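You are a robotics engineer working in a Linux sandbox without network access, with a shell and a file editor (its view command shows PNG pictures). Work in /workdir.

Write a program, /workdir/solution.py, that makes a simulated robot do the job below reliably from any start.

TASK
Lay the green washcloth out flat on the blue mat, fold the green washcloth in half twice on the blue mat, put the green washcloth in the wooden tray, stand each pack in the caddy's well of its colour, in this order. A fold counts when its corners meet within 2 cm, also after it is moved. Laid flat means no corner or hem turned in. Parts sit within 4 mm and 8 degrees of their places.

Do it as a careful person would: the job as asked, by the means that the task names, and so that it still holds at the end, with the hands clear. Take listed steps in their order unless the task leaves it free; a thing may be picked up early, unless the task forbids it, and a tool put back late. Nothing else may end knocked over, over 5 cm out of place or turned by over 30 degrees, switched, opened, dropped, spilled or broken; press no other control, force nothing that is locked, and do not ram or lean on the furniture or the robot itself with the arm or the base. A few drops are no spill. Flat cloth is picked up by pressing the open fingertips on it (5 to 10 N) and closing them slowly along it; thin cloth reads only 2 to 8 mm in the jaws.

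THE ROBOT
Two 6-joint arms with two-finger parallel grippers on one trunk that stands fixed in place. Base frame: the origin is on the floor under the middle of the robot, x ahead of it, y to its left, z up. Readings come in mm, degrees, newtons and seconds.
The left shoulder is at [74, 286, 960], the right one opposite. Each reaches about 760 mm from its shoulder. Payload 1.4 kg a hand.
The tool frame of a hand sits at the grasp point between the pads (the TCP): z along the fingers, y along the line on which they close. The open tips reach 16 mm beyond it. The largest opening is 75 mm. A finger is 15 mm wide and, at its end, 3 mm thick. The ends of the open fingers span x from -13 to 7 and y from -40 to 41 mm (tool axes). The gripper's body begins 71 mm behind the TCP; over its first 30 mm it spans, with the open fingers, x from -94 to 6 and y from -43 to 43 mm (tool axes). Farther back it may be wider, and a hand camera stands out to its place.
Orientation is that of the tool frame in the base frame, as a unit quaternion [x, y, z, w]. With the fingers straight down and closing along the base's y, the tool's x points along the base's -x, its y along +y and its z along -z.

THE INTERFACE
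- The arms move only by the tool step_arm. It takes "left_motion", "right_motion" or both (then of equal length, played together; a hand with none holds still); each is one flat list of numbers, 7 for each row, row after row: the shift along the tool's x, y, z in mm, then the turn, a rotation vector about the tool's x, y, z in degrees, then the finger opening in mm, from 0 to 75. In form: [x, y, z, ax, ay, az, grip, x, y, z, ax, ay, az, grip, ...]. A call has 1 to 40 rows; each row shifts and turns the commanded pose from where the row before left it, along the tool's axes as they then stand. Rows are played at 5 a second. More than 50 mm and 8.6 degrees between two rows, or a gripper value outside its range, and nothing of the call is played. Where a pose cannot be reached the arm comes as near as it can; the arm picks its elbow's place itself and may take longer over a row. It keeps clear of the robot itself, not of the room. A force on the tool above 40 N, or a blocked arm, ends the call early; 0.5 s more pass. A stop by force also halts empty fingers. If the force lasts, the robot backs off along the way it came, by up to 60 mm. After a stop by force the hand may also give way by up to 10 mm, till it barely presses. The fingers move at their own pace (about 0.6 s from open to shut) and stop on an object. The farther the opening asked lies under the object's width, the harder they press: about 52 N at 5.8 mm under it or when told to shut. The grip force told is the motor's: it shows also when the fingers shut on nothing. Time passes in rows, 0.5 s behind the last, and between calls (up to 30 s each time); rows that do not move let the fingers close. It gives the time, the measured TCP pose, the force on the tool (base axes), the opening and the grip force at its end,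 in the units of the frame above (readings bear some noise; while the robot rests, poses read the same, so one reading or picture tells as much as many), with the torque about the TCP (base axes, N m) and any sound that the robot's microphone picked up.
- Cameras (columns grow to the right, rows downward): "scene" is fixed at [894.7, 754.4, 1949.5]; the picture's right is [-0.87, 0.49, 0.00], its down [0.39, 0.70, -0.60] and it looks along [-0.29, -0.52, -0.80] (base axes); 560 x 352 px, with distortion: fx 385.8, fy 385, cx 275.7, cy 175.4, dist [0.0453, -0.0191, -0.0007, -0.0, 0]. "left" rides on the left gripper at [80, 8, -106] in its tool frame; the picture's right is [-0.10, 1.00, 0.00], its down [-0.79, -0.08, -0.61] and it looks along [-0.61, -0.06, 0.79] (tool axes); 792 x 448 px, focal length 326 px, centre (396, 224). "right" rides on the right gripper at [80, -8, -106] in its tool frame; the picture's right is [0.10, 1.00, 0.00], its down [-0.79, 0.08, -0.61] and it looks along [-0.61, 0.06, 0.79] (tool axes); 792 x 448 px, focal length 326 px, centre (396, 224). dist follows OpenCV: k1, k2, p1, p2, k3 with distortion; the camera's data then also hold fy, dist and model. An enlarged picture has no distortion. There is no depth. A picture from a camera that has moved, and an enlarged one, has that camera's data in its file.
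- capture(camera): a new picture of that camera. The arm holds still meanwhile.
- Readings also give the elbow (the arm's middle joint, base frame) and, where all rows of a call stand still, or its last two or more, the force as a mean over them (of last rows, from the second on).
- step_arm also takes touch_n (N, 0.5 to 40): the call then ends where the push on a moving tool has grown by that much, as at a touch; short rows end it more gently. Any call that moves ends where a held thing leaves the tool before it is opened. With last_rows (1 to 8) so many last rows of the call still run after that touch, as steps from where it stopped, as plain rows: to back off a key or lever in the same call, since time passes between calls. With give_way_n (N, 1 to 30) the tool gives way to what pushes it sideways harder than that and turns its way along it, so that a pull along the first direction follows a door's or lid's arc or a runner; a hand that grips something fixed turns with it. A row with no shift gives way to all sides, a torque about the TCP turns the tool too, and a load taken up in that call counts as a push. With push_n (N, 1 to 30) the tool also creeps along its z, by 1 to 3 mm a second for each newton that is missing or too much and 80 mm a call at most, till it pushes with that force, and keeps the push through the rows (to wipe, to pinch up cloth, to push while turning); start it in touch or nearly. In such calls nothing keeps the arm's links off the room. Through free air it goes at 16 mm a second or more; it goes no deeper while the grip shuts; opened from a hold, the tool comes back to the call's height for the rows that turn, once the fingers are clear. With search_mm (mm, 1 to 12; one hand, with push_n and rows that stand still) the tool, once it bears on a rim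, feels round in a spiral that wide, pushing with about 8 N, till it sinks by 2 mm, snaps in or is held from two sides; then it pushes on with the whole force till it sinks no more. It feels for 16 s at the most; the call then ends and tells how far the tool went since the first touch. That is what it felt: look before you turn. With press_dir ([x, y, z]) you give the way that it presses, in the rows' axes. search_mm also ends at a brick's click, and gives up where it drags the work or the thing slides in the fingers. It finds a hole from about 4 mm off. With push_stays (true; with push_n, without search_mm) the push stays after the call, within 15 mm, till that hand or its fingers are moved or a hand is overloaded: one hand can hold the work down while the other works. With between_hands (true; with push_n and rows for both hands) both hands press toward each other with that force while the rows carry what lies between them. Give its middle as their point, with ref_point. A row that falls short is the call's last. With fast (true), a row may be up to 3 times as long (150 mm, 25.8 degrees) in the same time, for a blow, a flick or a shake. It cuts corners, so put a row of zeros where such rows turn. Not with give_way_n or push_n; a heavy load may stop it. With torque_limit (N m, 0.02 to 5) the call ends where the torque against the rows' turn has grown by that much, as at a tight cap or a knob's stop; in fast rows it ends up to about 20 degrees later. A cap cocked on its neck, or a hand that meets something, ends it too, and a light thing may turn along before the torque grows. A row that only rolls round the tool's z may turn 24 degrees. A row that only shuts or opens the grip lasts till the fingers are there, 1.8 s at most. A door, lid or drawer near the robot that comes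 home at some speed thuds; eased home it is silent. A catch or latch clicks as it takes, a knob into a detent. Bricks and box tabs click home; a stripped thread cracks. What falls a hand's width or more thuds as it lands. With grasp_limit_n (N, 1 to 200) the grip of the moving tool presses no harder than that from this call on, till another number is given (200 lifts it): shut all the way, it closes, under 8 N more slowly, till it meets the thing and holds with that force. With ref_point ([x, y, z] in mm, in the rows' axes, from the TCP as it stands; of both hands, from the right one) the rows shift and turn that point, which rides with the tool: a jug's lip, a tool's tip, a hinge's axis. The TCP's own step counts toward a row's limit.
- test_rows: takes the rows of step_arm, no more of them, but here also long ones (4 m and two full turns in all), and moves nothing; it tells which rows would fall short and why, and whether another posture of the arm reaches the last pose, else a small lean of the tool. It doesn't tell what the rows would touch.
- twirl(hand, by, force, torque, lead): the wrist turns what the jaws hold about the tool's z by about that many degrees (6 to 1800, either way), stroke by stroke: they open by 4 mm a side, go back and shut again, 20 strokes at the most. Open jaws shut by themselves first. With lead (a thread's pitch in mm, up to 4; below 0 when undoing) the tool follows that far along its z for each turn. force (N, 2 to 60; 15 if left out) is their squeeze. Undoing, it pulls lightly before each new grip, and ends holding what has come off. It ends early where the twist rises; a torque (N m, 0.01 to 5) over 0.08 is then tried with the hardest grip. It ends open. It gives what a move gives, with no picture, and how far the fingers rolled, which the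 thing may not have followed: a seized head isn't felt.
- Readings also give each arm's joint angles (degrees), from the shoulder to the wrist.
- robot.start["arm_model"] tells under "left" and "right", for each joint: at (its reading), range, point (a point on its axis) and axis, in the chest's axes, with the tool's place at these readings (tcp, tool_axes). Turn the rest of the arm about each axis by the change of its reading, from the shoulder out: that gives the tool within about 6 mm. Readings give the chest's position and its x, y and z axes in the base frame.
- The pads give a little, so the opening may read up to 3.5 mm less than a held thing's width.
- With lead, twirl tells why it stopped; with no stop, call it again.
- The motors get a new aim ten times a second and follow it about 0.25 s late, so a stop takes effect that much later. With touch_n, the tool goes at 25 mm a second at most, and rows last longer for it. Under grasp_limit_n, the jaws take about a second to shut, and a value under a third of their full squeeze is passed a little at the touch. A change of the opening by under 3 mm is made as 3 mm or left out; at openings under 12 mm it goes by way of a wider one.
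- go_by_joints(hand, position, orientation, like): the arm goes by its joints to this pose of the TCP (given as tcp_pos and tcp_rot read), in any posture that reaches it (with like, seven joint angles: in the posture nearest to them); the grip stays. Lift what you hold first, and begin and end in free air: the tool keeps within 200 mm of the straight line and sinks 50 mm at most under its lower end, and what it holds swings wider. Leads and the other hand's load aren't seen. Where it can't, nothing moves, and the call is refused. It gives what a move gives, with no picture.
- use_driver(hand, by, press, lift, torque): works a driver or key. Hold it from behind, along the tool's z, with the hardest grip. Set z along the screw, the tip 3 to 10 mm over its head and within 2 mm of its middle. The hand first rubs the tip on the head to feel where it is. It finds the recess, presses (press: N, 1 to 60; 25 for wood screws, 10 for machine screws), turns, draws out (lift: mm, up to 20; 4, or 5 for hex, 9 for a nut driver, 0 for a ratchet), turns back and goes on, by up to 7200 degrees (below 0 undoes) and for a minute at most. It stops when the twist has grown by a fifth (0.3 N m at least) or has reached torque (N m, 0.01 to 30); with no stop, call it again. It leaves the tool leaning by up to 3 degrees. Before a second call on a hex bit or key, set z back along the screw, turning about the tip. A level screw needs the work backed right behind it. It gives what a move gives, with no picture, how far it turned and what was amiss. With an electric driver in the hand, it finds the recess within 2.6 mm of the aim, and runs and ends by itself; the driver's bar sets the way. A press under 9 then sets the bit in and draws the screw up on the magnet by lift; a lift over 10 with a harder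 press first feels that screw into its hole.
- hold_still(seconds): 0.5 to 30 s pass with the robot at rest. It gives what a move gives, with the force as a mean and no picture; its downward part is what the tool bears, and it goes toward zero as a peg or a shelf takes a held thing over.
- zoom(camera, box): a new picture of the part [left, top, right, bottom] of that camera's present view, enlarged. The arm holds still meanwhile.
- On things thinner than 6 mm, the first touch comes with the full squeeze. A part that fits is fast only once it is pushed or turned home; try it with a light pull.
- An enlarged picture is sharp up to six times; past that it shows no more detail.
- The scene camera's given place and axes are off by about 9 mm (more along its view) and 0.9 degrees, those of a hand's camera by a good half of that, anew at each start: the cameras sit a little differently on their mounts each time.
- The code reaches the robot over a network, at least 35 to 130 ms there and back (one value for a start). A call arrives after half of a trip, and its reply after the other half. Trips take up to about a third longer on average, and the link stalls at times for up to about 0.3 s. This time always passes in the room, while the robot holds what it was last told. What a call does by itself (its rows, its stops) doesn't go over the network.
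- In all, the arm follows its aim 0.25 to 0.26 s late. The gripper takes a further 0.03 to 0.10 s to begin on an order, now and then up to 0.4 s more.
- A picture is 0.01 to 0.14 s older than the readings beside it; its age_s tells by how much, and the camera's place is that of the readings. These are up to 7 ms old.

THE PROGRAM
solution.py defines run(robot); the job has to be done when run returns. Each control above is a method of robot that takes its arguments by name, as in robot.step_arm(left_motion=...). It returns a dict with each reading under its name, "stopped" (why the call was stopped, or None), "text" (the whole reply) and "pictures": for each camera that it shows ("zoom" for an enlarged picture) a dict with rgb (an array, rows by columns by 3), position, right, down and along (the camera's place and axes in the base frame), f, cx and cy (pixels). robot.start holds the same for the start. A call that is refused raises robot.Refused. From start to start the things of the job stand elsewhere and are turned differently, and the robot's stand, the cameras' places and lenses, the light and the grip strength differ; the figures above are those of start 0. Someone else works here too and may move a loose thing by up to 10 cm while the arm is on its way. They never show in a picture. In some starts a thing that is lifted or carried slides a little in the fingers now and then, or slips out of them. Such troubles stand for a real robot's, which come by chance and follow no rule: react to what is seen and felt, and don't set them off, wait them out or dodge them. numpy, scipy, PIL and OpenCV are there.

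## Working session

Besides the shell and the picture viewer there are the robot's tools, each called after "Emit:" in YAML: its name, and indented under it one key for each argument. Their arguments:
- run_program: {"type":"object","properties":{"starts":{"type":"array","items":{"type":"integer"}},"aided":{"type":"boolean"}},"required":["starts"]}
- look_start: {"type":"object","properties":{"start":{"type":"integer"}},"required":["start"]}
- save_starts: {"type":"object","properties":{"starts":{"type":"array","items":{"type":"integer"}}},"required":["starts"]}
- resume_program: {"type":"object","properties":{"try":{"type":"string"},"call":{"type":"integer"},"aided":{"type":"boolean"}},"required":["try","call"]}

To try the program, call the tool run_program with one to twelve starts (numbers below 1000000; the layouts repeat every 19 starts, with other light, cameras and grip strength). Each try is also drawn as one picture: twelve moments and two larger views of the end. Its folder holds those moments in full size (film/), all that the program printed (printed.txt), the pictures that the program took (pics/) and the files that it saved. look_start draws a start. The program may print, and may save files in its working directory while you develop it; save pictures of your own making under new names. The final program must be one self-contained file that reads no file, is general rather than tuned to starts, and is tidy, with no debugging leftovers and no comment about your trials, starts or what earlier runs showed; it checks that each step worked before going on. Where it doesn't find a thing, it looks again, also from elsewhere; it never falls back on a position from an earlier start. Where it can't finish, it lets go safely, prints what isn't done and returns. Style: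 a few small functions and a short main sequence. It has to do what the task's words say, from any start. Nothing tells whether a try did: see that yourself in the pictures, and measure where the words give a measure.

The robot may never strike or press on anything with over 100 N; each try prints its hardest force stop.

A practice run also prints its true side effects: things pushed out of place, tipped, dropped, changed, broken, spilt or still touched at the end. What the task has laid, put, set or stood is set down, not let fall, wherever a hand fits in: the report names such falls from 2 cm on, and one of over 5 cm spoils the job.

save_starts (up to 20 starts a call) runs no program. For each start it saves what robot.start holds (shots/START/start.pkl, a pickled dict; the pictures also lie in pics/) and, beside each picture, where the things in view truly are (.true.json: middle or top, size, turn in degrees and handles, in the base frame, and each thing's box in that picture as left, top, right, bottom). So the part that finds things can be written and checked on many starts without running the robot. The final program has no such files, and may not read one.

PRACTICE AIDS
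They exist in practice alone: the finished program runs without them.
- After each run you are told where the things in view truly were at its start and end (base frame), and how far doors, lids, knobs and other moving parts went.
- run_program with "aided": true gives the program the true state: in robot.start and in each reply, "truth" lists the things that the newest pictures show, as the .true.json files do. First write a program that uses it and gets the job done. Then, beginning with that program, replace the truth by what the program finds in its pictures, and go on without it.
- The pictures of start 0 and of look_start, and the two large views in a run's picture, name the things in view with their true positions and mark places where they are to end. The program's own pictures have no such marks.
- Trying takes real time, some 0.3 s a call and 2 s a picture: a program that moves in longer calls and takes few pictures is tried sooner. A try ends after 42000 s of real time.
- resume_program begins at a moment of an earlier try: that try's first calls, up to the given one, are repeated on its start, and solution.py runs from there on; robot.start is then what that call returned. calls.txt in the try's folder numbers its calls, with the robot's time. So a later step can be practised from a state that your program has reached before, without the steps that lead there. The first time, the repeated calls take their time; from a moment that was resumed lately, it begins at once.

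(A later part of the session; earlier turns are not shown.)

```bash
cd /workdir && cat src/a_core.py
```

```text
"""Flatten, fold and put away a washcloth, then stand six packs in the wells of their colour.

Lengths are in mm and angles in degrees. A pose is a pair (position, rotation matrix) in the base frame.
"""
import itertools

import cv2
import numpy as np
from scipy.ndimage import map_coordinates, minimum_filter1d
from scipy.optimize import least_squares
from scipy.spatial import cKDTree
from scipy.spatial.transform import Rotation

# ---------------------------------------------------------------- the robot and the things

JOINT_RANGE = np.array([[-148, 173], [-88, 118], [28, 175], [-88, 88], [2, 178], [-118, 118]], float)
UPPER_ARM, FOREARM, WRIST, HAND = 264.0, np.array([-60.0, 0, 245]), 74.0, np.array([44.0, 0, 166.3])
JOINT_LAG = np.array([0.26, 0.8, 0.7, 0.5, 0.4, 0.43])    # how far friction keeps a joint behind its aim
JOINT_PLAY = np.array([0.07, 0.0, 0.04, 0.0, 0.05, 0.0])
# An arm's errors: joint zeros (6), base shift (3), camera shift (3), camera turn (3), base lean (2).
USUAL_ERRORS = np.array([0, 0.9, -0.3] + [0] * 13 + [-0.8])
ERROR_SPREAD = np.array([0.4, 0.6, 0.6, 3, 3, 3, 10, 7, 8, 4, 4, 5, 0.5, 0.5, 0.5, 0.3, 0.3])
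TIP = np.array([0.0, 0, 16])                              # the fingers' end, in the tool frame
TABLE = 740.0
MAT_TOP, MAT_SIZE = TABLE + 1, np.array([416.0, 376.0])
UP = np.array([0, 0, 1.0])
PICTURE = np.array([792, 448])


class GiveUp(Exception):
    """A step could not be done."""


# ---------------------------------------------------------------- geometry

def turn(axis, degrees):
    c, s = np.cos(np.radians(degrees)), np.sin(np.radians(degrees))
    return np.array({'x': [[1, 0, 0], [0, c, -s], [0, s, c]],
                     'y': [[c, 0, s], [0, 1, 0], [-s, 0, c]],
                     'z': [[c, -s, 0], [s, c, 0], [0, 0, 1]]}[axis])


def facing(yaw, tilt=0.0):
    """The hand with level jaws, its fingers leaning by tilt from straight down toward the heading yaw."""
    return turn('z', yaw) @ turn('y', 180 - tilt)


def rotvec(matrix):
    return Rotation.from_matrix(matrix).as_rotvec(degrees=True)


def rotmat(vector):
    return Rotation.from_rotvec(vector, degrees=True).as_matrix()


def norm(v):
    return np.linalg.norm(v, axis=-1)


def unit(v):
    return v / (np.linalg.norm(v, axis=-1, keepdims=True) + 1e-12)


def heading(v):
    return np.degrees(np.arctan2(v[1], v[0]))


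def toward(degrees):
    return np.array([np.cos(np.radians(degrees)), np.sin(np.radians(degrees))])


def wrap(degrees, period=360):
    return (degrees + period / 2) % period - period / 2


def at(xy, z):
    return np.array([xy[0], xy[1], z], float)


def shifted(pose, shift):
    return pose[0] + shift, pose[1]


def between(a, b, part):
    return a[0] + (b[0] - a[0]) * part, a[1] @ rotmat(rotvec(a[1].T @ b[1]) * part)


def rows_between(a, b, shift, angle):
    return int(np.ceil(max(norm(b[0] - a[0]) / shift, norm(rotvec(a[1].T @ b[1])) / angle, 1) - 1e-6))


def within_range(q):
    return np.clip(q, JOINT_RANGE[:, 0] + 0.5, JOINT_RANGE[:, 1] - 0.5)


def rectangle(centre, size, yaw):
    corners = np.array([[-1, -1], [1, -1], [1, 1], [-1, 1]]) * np.asarray(size) / 2
    return np.asarray(centre)[:2] + corners @ turn('z', yaw)[:2, :2].T


# ---------------------------------------------------------------- one arm

class Arm:
    """An arm's kinematics, with the errors that lie between its readings and where it truly is."""

    def __init__(self, name):
        self.name, self.side = name, 1 if name == 'left' else -1
        self.base = np.array([60.0, 300.0 * self.side, 960.0])
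        self.errors = USUAL_ERRORS
        self.way = np.zeros(6)          # the way that each joint last turned
        self.lag, self.droop = JOINT_LAG, np.zeros(6)
        along, right = unit(np.array([-0.6095, -0.0605 * self.side, 0.7905])), [-0.0975 * self.side, 0.9952, 0]
        down = unit(np.cross(along, right))
        self.mount = np.array([80.0, 8 * self.side, -106]), np.array([np.cross(down, along), down, along]).T
        self.sightings, self.fingers, self.misses = [], [], []
        self.stopped, self.played = False, 0      # since the commanded pose was last set anew
        self.joints = self.sent = self.aim = self.grip = self.width = self.force = self.lens = None

    def links(self, q):
        """Shoulder, elbow and the two wrist points, then the tool's pose."""
        R = turn('z', -self.side * q[0])
        points = [self.base + R[:, 0] * 20]
        for angle, link in zip(q[1:4], (UP * UPPER_ARM, FOREARM, UP * WRIST)):
            R = R @ turn('y', angle)
            points.append(points[-1] + R @ link)
        R = R @ turn('x', -self.side * (q[4] - 90)) @ turn('z', -self.side * q[5])
        return points, (points[-1] + R @ HAND, R)

    def forward(self, q):
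        return self.links(q)[1]

    def inverse(self, pose):
        wrist = pose[0] - pose[1] @ HAND - self.base
        azimuth = heading(wrist)
        R = turn('z', -azimuth) @ pose[1]
        pitch = heading([R[2, 2], R[0, 2]]) % 360
        R = turn('y', -pitch) @ R
        swing = heading([R[2, 2], -R[1, 2]])
        roll = heading((turn('x', -swing) @ R)[:, 0])
        span = np.array([wrist[2], norm(wrist[:2]) - 20]) - WRIST * toward(pitch)
        fore = norm(FOREARM)
        cosine = (span @ span - UPPER_ARM ** 2 - fore ** 2) / (2 * UPPER_ARM * fore)
        bend = np.degrees(np.arccos(np.clip(cosine, -1, 1)))
        shoulder = heading(span) - heading([UPPER_ARM, 0] + fore * toward(bend))
        elbow = bend + heading([FOREARM[2], -FOREARM[0]])
        return np.array([-self.side * azimuth, shoulder, elbow, pitch - shoulder - elbow,
                         90 - self.side * swing, -self.side * roll])

    def wrist_motor(self, pose):
        """Points round the end of the motor that stands out of the wrist."""
        (_, _, upper, wrist), _ = self.links(self.inverse(pose))
        along, side = unit(wrist - upper), at(toward(self.bearing(wrist) + 90), 0)
        return wrist + 90 * np.cross(along, side) + 31 * toward(np.arange(0, 360, 45)).T @ [along, side]

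    def sag(self, q):
        """How far the weight of the hand bends the elbow and the wrist."""
        points, (p, R) = self.links(q)
        out = toward(-self.side * q[0])
        hand = (p + R @ [-35, 0, -90])[:2] @ out
        elbow, wrist = points[1][:2] @ out, points[2][:2] @ out
        return np.array([0, 0, 0.002 * (hand - elbow) + 0.0025 * (wrist - elbow), 0.003 * (hand - wrist), 0, 0])

    def true_pose(self, q, way, errors):
        p, R = self.forward(q + errors[:6] + self.sag(q) - JOINT_PLAY * way)
        lean = turn('x', errors[15]) @ turn('y', errors[16])
        return self.base + errors[6:9] + lean @ (p - self.base), lean @ R

    def camera_mount(self, errors):
        return self.mount[0] + errors[9:12], rotmat(errors[12:15]) @ self.mount[1]

    def camera_pose(self, pose, errors=None):
        place, axes = self.camera_mount(self.errors if errors is None else errors)
        return pose[0] + pose[1] @ place, pose[1] @ axes

    def readings_for(self, pose):
        lean = turn('x', self.errors[15]) @ turn('y', self.errors[16])
        q = self.inverse((self.base + (pose[0] - self.base - self.errors[6:9]) @ lean, lean.T @ pose[1]))
        return q - self.errors[:6] - self.sag(q)

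    def reaches(self, pose, margin=3.0):
        q = self.readings_for(pose)
        return bool(np.all((q > JOINT_RANGE[:, 0] + margin) & (q < JOINT_RANGE[:, 1] - margin)))

    def leaned(self, pose):
        """The pose, leaned outward about the fingertips by as little as brings it within reach."""
        tip = pose[0] + pose[1] @ TIP
        axis = at(toward(self.bearing(tip) - 90), 0)
        for angle in np.arange(0, 70, 0.5):
            R = rotmat(axis * angle) @ pose[1]
            if self.reaches((tip - R @ TIP, R), 2):
                return tip - R @ TIP, R
        raise GiveUp(f'a place is out of the {self.name} hand\'s reach')

    def bearing(self, point):
        return heading(np.asarray(point)[:2] - self.base[:2])

    @property
    def pose(self):
        return self.true_pose(self.joints, self.way, self.errors)

    @property
    def tip(self):
        p, R = self.pose
        return p + R @ TIP

    def read(self, reply):
        read = np.array(reply[self.name + '_tcp_pos']), Rotation.from_quat(reply[self.name + '_tcp_rot']).as_matrix()
        told = np.delete(np.array(reply[self.name + '_joint angles'], float), 2)
        self.joints = least_squares(lambda q: np.r_[self.forward(q)[0] - read[0], (q - told) * 2], told).x
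        self.width, self.force = reply[self.name + '_gripper_width'], np.array(reply[self.name + '_force'])

    def forget_command(self):
        self.sent, self.aim = self.joints.copy(), self.pose

    def row_to(self, q):
        (p0, R0), (p1, R1) = self.forward(self.sent), self.forward(q)
        self.sent, self.played = q, self.played + 1
        return [*(R0.T @ (p1 - p0)), *rotvec(R0.T @ R1), self.grip]


# ---------------------------------------------------------------- pictures

class View:
    """A picture together with the pose of its camera."""

    def __init__(self, picture, pose=None):
        self.rgb = np.ascontiguousarray(picture['rgb'])
        self.hsv = cv2.cvtColor(cv2.GaussianBlur(self.rgb, (0, 0), 0.8), cv2.COLOR_RGB2HSV)
        self.focal = np.array([picture['f'], picture.get('fy', picture['f'])])
        self.centre = np.array([picture['cx'], picture['cy']]) - 0.5
        self.place, self.axes = pose or (np.array(picture['position']),
                                         np.array([picture['right'], picture['down'], picture['along']]).T)

    def rays(self, pixels):
        """Directions in the camera's own axes."""
        flat = (np.asarray(pixels, float) - self.centre) / self.focal
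        return np.concatenate([flat, np.ones(flat.shape[:-1] + (1,))], -1)

    def on_level(self, pixels, z):
        rays = self.rays(pixels) @ self.axes.T
        return self.place + rays * ((z - self.place[2]) / np.minimum(rays[..., 2:], -1e-3))

    def pixels(self, points):
        local = (np.asarray(points, float) - self.place) @ self.axes
        return local[..., :2] / np.maximum(local[..., 2:], 1e-3) * self.focal + self.centre

    def inside(self, pixels, margin=0):
        return np.all((pixels >= margin) & (pixels <= np.array(self.rgb.shape[1::-1]) - 1 - margin), -1)

    def coloured(self, hue, spread, saturation, value=35):
        off = np.abs(wrap(self.hsv[..., 0].astype(float) - hue, 180))
        return (off <= spread) & (self.hsv[..., 1] >= saturation) & (self.hsv[..., 2] >= value)


def sample(image, pixels):
    return map_coordinates(image.astype(np.float32), [pixels[..., 1], pixels[..., 0]], order=1, mode='nearest')


def morph(mask, operation, size):
    disc = cv2.getStructuringElement(cv2.MORPH_ELLIPSE, (size, size))
    return cv2.morphologyEx(mask.astype(np.uint8), operation, disc) > 0


def outlines(mask, least_area):
    """The outer contours of a mask's blobs, the largest first."""
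    found, _ = cv2.findContours(mask.astype(np.uint8), cv2.RETR_EXTERNAL, cv2.CHAIN_APPROX_NONE)
    return [c[:, 0].astype(float) for c in sorted(found, key=cv2.contourArea, reverse=True)
            if cv2.contourArea(c) >= least_area]


def sharpen_outline(outline, image, reach=4.0):
    """Move each point of an outline to where the image falls most steeply outward; also gives the normals."""
    along = unit(np.roll(outline, -4, 0) - np.roll(outline, 4, 0))
    normals = np.c_[-along[:, 1], along[:, 0]]
    steps = np.arange(-reach, reach + 0.1, 0.25)
    fall = -np.gradient(sample(image, outline[:, None] + normals[:, None] * steps[:, None]), axis=1)
    weight = np.clip(fall - 0.5 * fall.max(1, keepdims=True), 0, None) + 1e-9
    return outline + normals * ((weight @ steps) / weight.sum(1))[:, None], normals


# ---------------------------------------------------------------- moving

class Rig:
    """Both arms, moved in true poses."""

    def __init__(self, robot):
        self.robot = robot
        self.left, self.right = self.arms = Arm('left'), Arm('right')
        for arm in self.arms:
            arm.read(robot.start)
            arm.forget_command()
            arm.grip = min(75.0, arm.width)
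            arm.lens = {key: robot.start['pictures'][arm.name][key] for key in ('f', 'cx', 'cy')}
        self.mat = None     # x, y and yaw
        self.wall = self.tray = None

    def other(self, arm):
        return self.right if arm is self.left else self.left

    def wall_room(self, arm, pose, width):
        points = np.concatenate([*hand_points(pose, width), arm.wrist_motor(pose)])
        return np.inf if self.wall is None else self.wall.distance(points).min()

    def play(self, rows, **options):
        """Play rows; tells whether all of them ran as given."""
        for first in range(0, len(next(iter(rows.values()))), 40):
            motions = {arm.name + '_motion': [float(x) for row in part[first:first + 40] for x in row]
                       for arm, part in rows.items()}
            self.reply = self.robot.step_arm(**motions, **options)
            for arm in self.arms:
                arm.read(self.reply)
            astray = [arm for arm in rows if first + 40 >= len(rows[arm]) and not options
                      and rows_between(arm.forward(arm.sent), arm.forward(arm.joints), 35, 8) > 1]
            if self.reply['stopped'] or 'short' in self.reply['text'] or astray:
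                for arm in rows:
                    arm.forget_command()
                self.left.stopped = self.right.stopped = True
                return False
        return True

    def follow(self, paths, rest=0, grip=None, **options):
        """Play one row for each set of joint readings, aiming ahead of each joint by its friction.

        Given a grip, the jaws go evenly to that opening on the way.
        """
        goals = {}
        for arm, path in paths.items():
            goals[arm], last = [], arm.readings_for(arm.aim)
            for q in map(within_range, path):
                arm.way = np.clip(arm.way + (q - last) / 0.1, -1, 1)
                goals[arm].append(within_range(q + arm.droop + (arm.lag + JOINT_PLAY) * arm.way))
                last = q
            goals[arm] += ([goals[arm][-1]] + [within_range(last + arm.droop + JOINT_PLAY * arm.way)] * rest)[:rest]
            arm.aim = arm.true_pose(last, 0, arm.errors)
        rows = {arm: [] for arm in paths}
        for done, step in enumerate(zip(*goals.values())):
            parts = max(rows_between(arm.forward(arm.sent), arm.forward(q), 46, 8) for arm, q in zip(goals, step))
            for arm, q in zip(goals, step):
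                if grip is not None:
                    arm.grip = grip + (arm.grip - grip) * (1 - 1 / max(1, len(paths[arm]) - done))
                rows[arm] += [arm.row_to(q) for q in np.linspace(arm.sent, q, parts + (parts > 1) + 1)[1:]]
        return self.play(rows, **options)

    def move(self, routes, step=25.0, rest=0, **options):
        """Take hands along straight lines through their lists of poses, in step with each other."""
        paths = {arm: [] for arm in routes}
        last = {arm: arm.aim for arm in routes}
        for poses in zip(*routes.values()):
            goal = dict(zip(routes, poses))
            count = max(rows_between(last[arm], goal[arm], step, 5.5) for arm in routes)
            for arm in routes:
                paths[arm] += [arm.readings_for(arm.leaned(between(last[arm], goal[arm], (k + 1) / count)))
                               for k in range(count)]
            last = goal
        return self.follow(paths, rest, **options)

    def swing(self, goals, step=36.0, rest=2):
        """Take hands to poses by turning their joints evenly, without dipping or nearing the wall on the way."""
        for arm in goals:
            self.renew_command(arm)
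            arm.lag, arm.droop = JOINT_LAG, np.zeros(6)
        ends = {arm: (arm.readings_for(arm.aim), arm.readings_for(arm.leaned(pose))) for arm, pose in goals.items()}
        count = 1
        for arm, (a, b) in ends.items():
            poses = [arm.forward(q) for q in np.linspace(a, b, 11)]
            for (p0, R0), (p1, R1) in zip(poses, poses[1:]):
                count = max(count, 10 * norm(p1 - p0) / step, 10 * norm(rotvec(R0.T @ R1)) / 5.5)
        paths = {}
        for arm, (a, b) in ends.items():
            path = np.linspace(a, b, int(np.ceil(count)) + 1)
            poses = [arm.true_pose(q, 0, arm.errors) for q in path]
            room = np.array([[0, min(25, self.wall_room(arm, pose, arm.grip)), pose[0][2]] for pose in poses])
            lacks = np.maximum(0, np.linspace(room[0], room[-1], len(room)) - room)
            paths[arm] = [q if norm(lack) < 1 else arm.readings_for(arm.leaned(shifted(pose, lack)))
                          for q, pose, lack in zip(path, poses, lacks)][1:]
        return self.follow(paths, rest)

    def renew_command(self, arm):
        """Rows are relative, so the robot's own commanded pose strays at a stop and in the long run: set it anew."""
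        if arm.stopped or arm.played > 80 and not holds(arm):
            p, R = arm.forward(arm.sent)
            try:
                arm.read(self.robot.go_by_joints(hand=arm.name, position=p.tolist(),
                                                 orientation=Rotation.from_matrix(R).as_quat().tolist()))
                arm.stopped, arm.played = False, 0
            except self.robot.Refused:
                pass

    def settle(self, arms, within=1.5, tries=4):
        """Nudge the joints until the fingertips are where they were aimed, learning their friction and load."""
        for _ in range(tries):
            off = [arm for arm in arms if norm(arm.tip - arm.aim[0] - arm.aim[1] @ TIP) > within]
            if not off:
                return True
            rows = {}
            for arm in off:
                miss = np.clip(arm.readings_for(arm.aim) + JOINT_PLAY * arm.way - arm.joints, -0.8, 0.8)
                arm.droop = np.clip(arm.droop + 0.45 * miss * arm.way ** 2, -1, 1)
                arm.lag = np.clip(arm.lag + 0.45 * miss * arm.way, 0.3 * JOINT_LAG, 1.8 * JOINT_LAG)
                push = np.clip(miss / 0.12, -1, 1) ** 3
                arm.way = np.where(np.abs(push) > 0.5, np.sign(miss), arm.way)
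                goal = arm.readings_for(arm.aim) + arm.droop + JOINT_PLAY * arm.way
                rows[arm] = [arm.row_to(within_range(q)) for q in [goal + arm.lag * push] * 3 + [goal]]
            self.play(rows)
        return False

    def set_grip(self, arms, width, rows=1, **options):
        """Bring the jaws to an opening, evenly over so many rows."""
        steps = {arm: np.linspace(arm.grip, width, rows + 1)[1:] for arm in arms}
        for arm in arms:
            arm.grip = width
        sway = 0.6 * (-1) ** np.arange(rows + rows % 2)     # rows that do not move would each wait for the fingers
        return self.play({arm: [[x, 0, 0, 0, 0, 0, w] for x, w in zip([*sway, 0], [*steps[arm], width, width])]
                          for arm in arms}, **options)

    def look(self, arm, box=None):
        if box is None:
            picture = self.robot.capture(camera=arm.name)['pictures'][arm.name]
        else:
            picture = self.robot.zoom(camera=arm.name, box=[int(x) for x in box])['pictures']['zoom']
        view = View(picture, arm.camera_pose(arm.pose))
        view.arm, view.joints, view.way, view.width = arm, arm.joints.copy(), arm.way.copy(), arm.width
        return view
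```

```bash
cd /workdir && cat src/c_room.py src/c_sight.py src/d_pinch.py
```

```text
# ---------------------------------------------------------------- keeping clear

class Block:
    """An upright box with rounded edges that stands on the table; a cylinder has no size, only a radius."""

    def __init__(self, centre, top, size=(0, 0), yaw=0.0, radius=0.0):
        self.centre, self.top, self.radius = np.array(centre[:2], float), top, radius
        self.size, self.yaw = np.array(size, float), yaw

    def distance(self, points):
        out = np.abs((points[..., :2] - self.centre) @ turn('z', self.yaw)[:2, :2]) - self.size / 2
        side = norm(np.maximum(out, 0)) + np.minimum(out.max(-1), 0) - self.radius
        above = points[..., 2] - self.top
        return np.where((side > 0) & (above > 0), np.hypot(side, above), np.maximum(side, above))


TRUNK = [Block((-338, 0), 855, (1000, 850)), Block((60, 300), 1026, radius=64), Block((60, -300), 1026, radius=64)]


def box_points(xs, ys, zs, step=14):
    axes = [np.linspace(a, b, int(np.ceil(abs(b - a) / step)) + 1) for a, b in (xs, ys, zs)]
    return np.array(list(itertools.product(*axes)))


def hand_shape(width, shapes={}):
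    """Points of the fingers and of the rest of the hand, in the tool frame."""
    half = int(np.ceil(width / 2))
    if half not in shapes:
        finger = np.concatenate([box_points((back, 7), (half, half + thick), (z, z), 9) for z, back, thick in
                                 ((16, -7, 3), (5, -12, 4), (-8, -17, 7), (-22, -23, 11), (-36, -32, 15), (-50, -42, 19))])
        wide = max(45, half + 24)
        body = np.concatenate([box_points((-94, 7), (-wide, wide), (-62, -62)), box_points((-94, 7), (-wide, wide), (-90, -90), 25),
                               box_points((-78, -10), (-34, 34), (-200, -115), 34), box_points((-10, 76), (0, 0), (-122, -122)),
                               box_points((72, 102), (-22, 22), (-130, -98), 16)])
        shapes[half] = np.concatenate([finger, finger * [1, -1, 1]]), body
    return shapes[half]


def hand_points(pose, width):
    return [pose[0] + part @ pose[1].T for part in hand_shape(width)]


def clearance(pose, width, blocks):
    """The least distance from a hand to the blocks, and from all but its fingers to the table; none near the trunk."""
    fingers, body = hand_points(pose, width)
    points = np.concatenate([fingers, body])
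    needed = np.where((points - pose[0]) @ pose[1][:, 0] > 10, 6, 23)      # the camera may come closer
    if any((block.distance(points) < needed).any() for block in TRUNK):
        return -100.0
    return min([body[:, 2].min() - TABLE] + [block.distance(points).min() for block in blocks])


def tip_pose(point, z, R):
    """The pose that has the fingertips over a point, their lowest corner at the height z."""
    return at(point, z + 6.5 * abs(R[2, 0])) - R @ TIP, R


def leaning(arm, point, heights, yaw, least=0, most=80, roll=0):
    """The most upright hand of this heading and roll that reaches the point at all the heights; None if none does."""
    away = 1 if abs(wrap(yaw - arm.bearing(point))) <= 90 else -1
    for tilt in range(least, most + 1, 3):
        R = turn('z', yaw) @ turn('x', roll) @ facing(0, away * tilt)
        if all(arm.reaches(tip_pose(point, z, R)) for z in heights):
            return R
    return None


def tilt_of(R):
    return np.degrees(np.arccos(np.clip(-R[2, 2], -1, 1)))


def yaw_of(R):
    return heading(R[:, 1]) - 90


def hand_poses(arm, point, heights, yaw, blocks, width, slack=60, period=360):
    """Hand orientations that work at a point, as (cost, R): the nearer the heading and the more upright, the cheaper."""
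    found = []
    for flip, off in itertools.product(range(0, 360, period), range(-slack, slack + 1, 15)):
        R = leaning(arm, point, heights, yaw + flip + off)
        if R is not None and all(clearance(tip_pose(point, z, R), width, blocks) > 9 for z in heights):
            roll = abs(wrap(yaw_of(R) - arm.bearing(point)))
            found.append((abs(off) + 0.6 * tilt_of(R) + 0.3 * max(0, roll - 60), R))
    return sorted(found, key=lambda item: item[0])


# ---------------------------------------------------------------- looking at the table

def covered_by(view, parts, margin):
    """The pixels within the hulls of sets of points."""
    mask = np.zeros(view.rgb.shape[:2], np.uint8)
    for part in parts:
        cv2.fillConvexPoly(mask, cv2.convexHull(np.clip(view.pixels(part), -9000, 9000).astype(np.int32)), 1)
    return morph(mask, cv2.MORPH_DILATE, 2 * margin + 1)


def hidden_by_hand(view, margin=6):
    """The pixels that the camera's own hand may cover."""
    if not hasattr(view, 'arm'):
        return np.zeros(view.rgb.shape[:2], bool)
    place, axes = view.arm.camera_mount(view.arm.errors)
    fingers, body = hand_shape(view.width)
    parts = (*np.split(fingers, 2), body[body[:, 2] > -95])
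    return covered_by(view, [view.place + (part - place) @ axes @ view.axes.T for part in parts], margin)


def find_wall(rig, views):
    """The pale blue wall on the robot's right stands where the table's warm colour ends."""
    grid = level_grid(rig.mat[:2] + [-120, -800], rig.mat[:2] + [300, -200], 4.0, TABLE)
    warmth = []
    for view in views:
        red, blue = (sample(view.rgb[..., k], view.pixels(grid)) + 1 for k in (0, 2))
        warmth.append(np.ma.array(np.log(red / blue), mask=~seen_on(view, ~hidden_by_hand(view), grid)))
    profile = np.ma.median(np.ma.concatenate(warmth), 0)
    cool, warm = np.percentile(profile.compressed(), [15, 85])
    gain = np.cumsum((profile - 0.65 * cool - 0.35 * warm).filled(0))
    rig.wall = Block([0, grid[0, gain.argmin(), 1] - 1000], 3000, (4000, 2000))


def viewpoint(rig, arm, point, yaw, distance):
    """A steep view of a point from a heading, with the point clear of the fingers; None if out of reach."""
    for tilt, nearer in itertools.product((0, 5, -5, 10, -10, 15, -15, 20, -20, 25, 30, 35), (1, 0.88)):
        R = facing(yaw, tilt)
        pose = point - facing(yaw, tilt + 22)[:, 2] * distance * nearer - R @ arm.mount[0], R
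        if (arm.reaches(pose, 5) and pose[0][0] > 190 and pose[0][2] > 900 and arm.side * pose[0][1] > -60
                and clearance(pose, 0, []) > 40 and rig.wall_room(arm, pose, 0) > 40):
            return pose
    return None


def viewpoints(rig, arm, point, count, distance):
    """Views of a point from headings that lie far apart, the nearest to the hand first."""
    found = [viewpoint(rig, arm, point, arm.bearing(point) + off, distance) for off in range(-75, 76, 15)]
    found = [pose for pose in found if pose]
    found = [pose for pose in found if tilt_of(pose[1]) < min(tilt_of(R) for _, R in found) + 16]
    picks = np.linspace(0, len(found) - 1, count) if count > 1 else [(len(found) - 1) / 2]
    found = [found[k] for k in np.unique(np.round(picks).astype(int))] if found else []
    turns = [norm(arm.readings_for(pose) - arm.joints) for pose in found]
    return found[::-1] if turns and turns[-1] < turns[0] else found


def survey(rig, arm, point, count=2, distance=470.0):
    views, arm.grip = [], 0.0
    for pose in viewpoints(rig, arm, point, count, distance):
        rig.swing({arm: pose})
        views.append(rig.look(arm))
    return views


def blank_view(arm, pose, width=0.0):
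    view = View({'rgb': np.zeros((*PICTURE[::-1], 3), np.uint8), **arm.lens}, arm.camera_pose(pose))
    view.arm, view.width = arm, width
    return view


def shows(arm, pose, point):
    view = blank_view(arm, pose)
    return view.inside(view.pixels(point), 40)


def close_look(rig, arm, points):
    """An enlarged picture that holds the points, or the plain one where they fill it."""
    pixels = blank_view(arm, arm.pose).pixels(points)
    low, high = pixels.min(0), pixels.max(0)
    size = PICTURE * np.clip(((high - low) / PICTURE).max(), 1 / 6, 1)
    corner = np.clip((low + high - size) / 2, 0, PICTURE - size)
    return rig.look(arm, None if size[0] > 0.7 * PICTURE[0] else [*corner, *(corner + size)])


def climb(score, start, steps, rounds=4):
    """The parameters near the start that score best, by ever finer grids; score takes rows of parameters."""
    pattern = np.array(list(itertools.product((0, -1, 1, -2, 2)[:5 if len(start) < 4 else 3], repeat=len(start))))
    best, steps = np.array(start, float), np.array(steps, float)
    for _ in range(rounds):
        scores = score(best + pattern * steps)
        best, steps = best + pattern[scores.argmax()] * steps, steps * (0.5 if len(start) < 4 else 0.7)
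    return best, scores.max()


# ---------------------------------------------------------------- handling the cloth

HOVER = TABLE + 75
PINCH_HEIGHTS = (TABLE - 5, HOVER)
NARROW, ONE_HELD = 30, 4.8      # an opening that takes only a stack's top layer, and the most that one layer reads


def on_mat(rig, ideal, size):
    """The place nearest to the ideal one where a rectangle of this size lies well within the mat."""
    axes, room = turn('z', rig.mat[2])[:2, :2], (MAT_SIZE - size) / 2 - 12
    return rig.mat[:2] + axes @ np.clip((ideal - rig.mat[:2]) @ axes, -room, room)


def cloth_blocks(rig):
    """What the hands keep clear of while they work on the cloth: the packs' side of the table and the tray's walls."""
    walls = [Block(rig.tray.centre + (TRAY / 2 - 3) * toward(rig.tray.yaw + k), TRAY_TOP, (6, TRAY), rig.tray.yaw + k)
             for k in range(0, 360, 90)]
    return [Block(rig.mat[:2] + 485 * toward(rig.mat[2] - 90), 855, (1500, 600), rig.mat[2])] + walls


def holds(arm):
    return arm.grip == 0 and arm.width > 0.9


def softness(arm, point):
    """By how many mm an arm yields to a newton from below."""
    return np.clip((norm(point - arm.base[:2]) / 330) ** 1.6, 0.5, 1.6)


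def press(rig, spots, layers):
    """Lower the fingertips onto so many layers until each hand presses with about 7 N; gives the heights aimed at."""
    heights = {arm: MAT_TOP + 2.5 * layers - 5 * softness(arm, p) for arm, (p, _) in spots.items()}
    for _ in range(4):
        rig.move({arm: [tip_pose(p, heights[arm], R)] for arm, (p, R) in spots.items()}, 7)
        if all(arm.force[2] > 6.2 for arm in spots):
            break
        for arm, (p, _) in spots.items():
            heights[arm] -= np.clip((7.5 - arm.force[2]) * softness(arm, p), 0, 4)
    return heights


def hover(rig, spots, width):
    """Bring open hands over their spots, each given as (point, orientation); an idle hand is parked first."""
    for arm in rig.arms:
        if arm not in spots and norm(arm.aim[0] - parked(arm)[0]) > 30:
            rig.swing({arm: parked(arm)})
        arm.grip = width if arm in spots else arm.grip
    return rig.swing({arm: tip_pose(p, HOVER, R) for arm, (p, R) in spots.items()})


def work_jaws(rig, arms, width, rows, still=None):
    """Open or shut the jaws slowly; given a point, the finger nearer to it stays in its place."""
    if still is None:
        return rig.set_grip(arms, width, rows)
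    ends = {}
    for arm in arms:
        jaws = at(arm.aim[1][:, 1], 0) * np.sign(arm.aim[1][:2, 1] @ (still - arm.tip[:2]))
        ends[arm] = [shifted(arm.aim, jaws * (arm.width - max(width, 5)) / 2)]
    travel = max(norm(end[0] - arm.aim[0]) for arm, (end,) in ends.items())
    return rig.move(ends, travel / rows + 0.01, rest=1, grip=width)


def pinch(rig, spots, still=None, layers=1):
    """Press the open fingertips on the cloth, close them slowly and ease off; tells whether all hands hold."""
    rig.move({arm: [tip_pose(p, TABLE + 28, R)] for arm, (p, R) in spots.items()}, 20, rest=2)
    rig.settle(spots, 2.0, 1)
    press(rig, spots, layers)
    if not work_jaws(rig, spots, 0, 12, still):
        rig.set_grip(spots, 0, rows=2)
    rig.move({arm: [tip_pose(arm.tip, TABLE + 14, R)] for arm, (_, R) in spots.items()}, 8)
    return all(holds(arm) for arm in spots)


def let_go(rig, arms, width=30.0, still=None):
    work_jaws(rig, arms, width, 4, still)
    rig.move({arm: [shifted(arm.aim, UP * 25), shifted(arm.aim, UP * max(30, HOVER + 35 - arm.tip[2]))] for arm in arms}, 15)


def pinch_top(rig, spots, still=None):
    """Pinch a stack's top layer alone, wider where a hand misses it and narrower where it catches more."""
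    widths, arms = dict.fromkeys(spots, NARROW), list(spots)
    for change in (5, 4, 3, 3, 0):
        pinch(rig, spots, still, 3)
        spots = {arm: spot for arm, spot in spots.items() if not holds(arm) or arm.width > ONE_HELD}
        if not spots or not change:
            return all(holds(arm) for arm in arms)
        for arm in spots:
            widths[arm] += -change if holds(arm) else change
            let_go(rig, [arm], widths[arm], still)


def slip_out(rig, arm, width):
    """Open a leaning hand without pressing its lower finger down, and draw it back along its fingers."""
    jaws = arm.aim[1][:, 1]
    arm.grip = width
    rig.move({arm: [shifted(arm.aim, jaws * np.clip(3 * jaws[2], -1, 1) * (width - arm.width) / 2)]}, 4, rest=2)
    back = -35 * arm.aim[1][:, 2]
    rig.move({arm: [shifted(arm.aim, back * [1.3, 1.3, 1]), shifted(arm.aim, back + UP * 60)]}, 12)


def set_down(rig, arms):
    """After a miss or a slip: take the empty hands away, and lay down what the others still hold."""
    for arm in sorted(arms, key=holds):
        if holds(arm) and arm.tip[2] > TABLE + 35:
            spot = on_mat(rig, np.array([350, 130 * arm.side]), 100)
            rig.swing({arm: tip_pose(spot, TABLE + 20, facing(arm.bearing(spot)))}, 22)
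        let_go(rig, [arm], max(30.0, arm.grip))
        rig.swing({arm: parked(arm)})
    return False


def carry_hem(rig, span, way, stops, step=25.0, rest=1):
    """Carry a hem with both hands, so far apart, through stops given as its (middle, yaw, height over the table)."""
    routes = {arm: [] for arm in rig.arms}
    try:
        for arm, (middle, yaw, height) in itertools.product(rig.arms, stops):
            point, R = middle + arm.side * span / 2 * toward(yaw + 90), facing(yaw - 10 * arm.side * way)
            lean = tilt_of(arm.leaned(tip_pose(point, TABLE + height, R))[1])     # lifts the cloth's edge, and so all of it
            routes[arm].append(tip_pose(point, TABLE + height - 1.4 * lean * np.clip(height / 200 - 0.2, 0, 1), R))
        return rig.move(routes, step, rest) and all(holds(arm) for arm in rig.arms)
    except GiveUp:
        return False


def slide(rig, cloth, goal, turned):
    """Press the open fingertips on the cloth, and slide it to a goal while turning it by so many degrees."""
    plans, long = [], turn('z', cloth.yaw)[:2, cloth.size.argmax()] * cloth.size.max()
    for arm, along, off in itertools.product(rig.arms, (0, -0.14, 0.14, -0.27, 0.27), range(-60, 61, 15)):
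        ends = cloth.centre + along * long, goal + along * turn('z', turned)[:2, :2] @ long
        yaw = arm.bearing(cloth.centre) + off - turned / 2
        Rs = [leaning(arm, point, PINCH_HEIGHTS, yaw + part * turned, most=48) for part, point in enumerate(ends)]
        if all(R is not None and clearance(tip_pose(point, TABLE, R), 70, cloth_blocks(rig)) > 9 for point, R in zip(ends, Rs)):
            plans.append((max(map(tilt_of, Rs)) + 80 * abs(along) + 0.1 * abs(off), arm, ends, Rs))
    if not plans:
        return False
    _, arm, ends, Rs = min(plans, key=lambda plan: plan[0])
    hover(rig, {arm: (ends[0], Rs[0])}, 70)
    height = press(rig, {arm: (ends[0], Rs[0])}, 2)[arm]
    last = tip_pose(ends[1], height + 7 * (softness(arm, ends[0]) - softness(arm, ends[1])), Rs[1])
    rig.move({arm: [last]}, 10, rest=1)
    rig.move({arm: [shifted(last, UP * 25), shifted(last, UP * 100)]}, 15)
    return True
```

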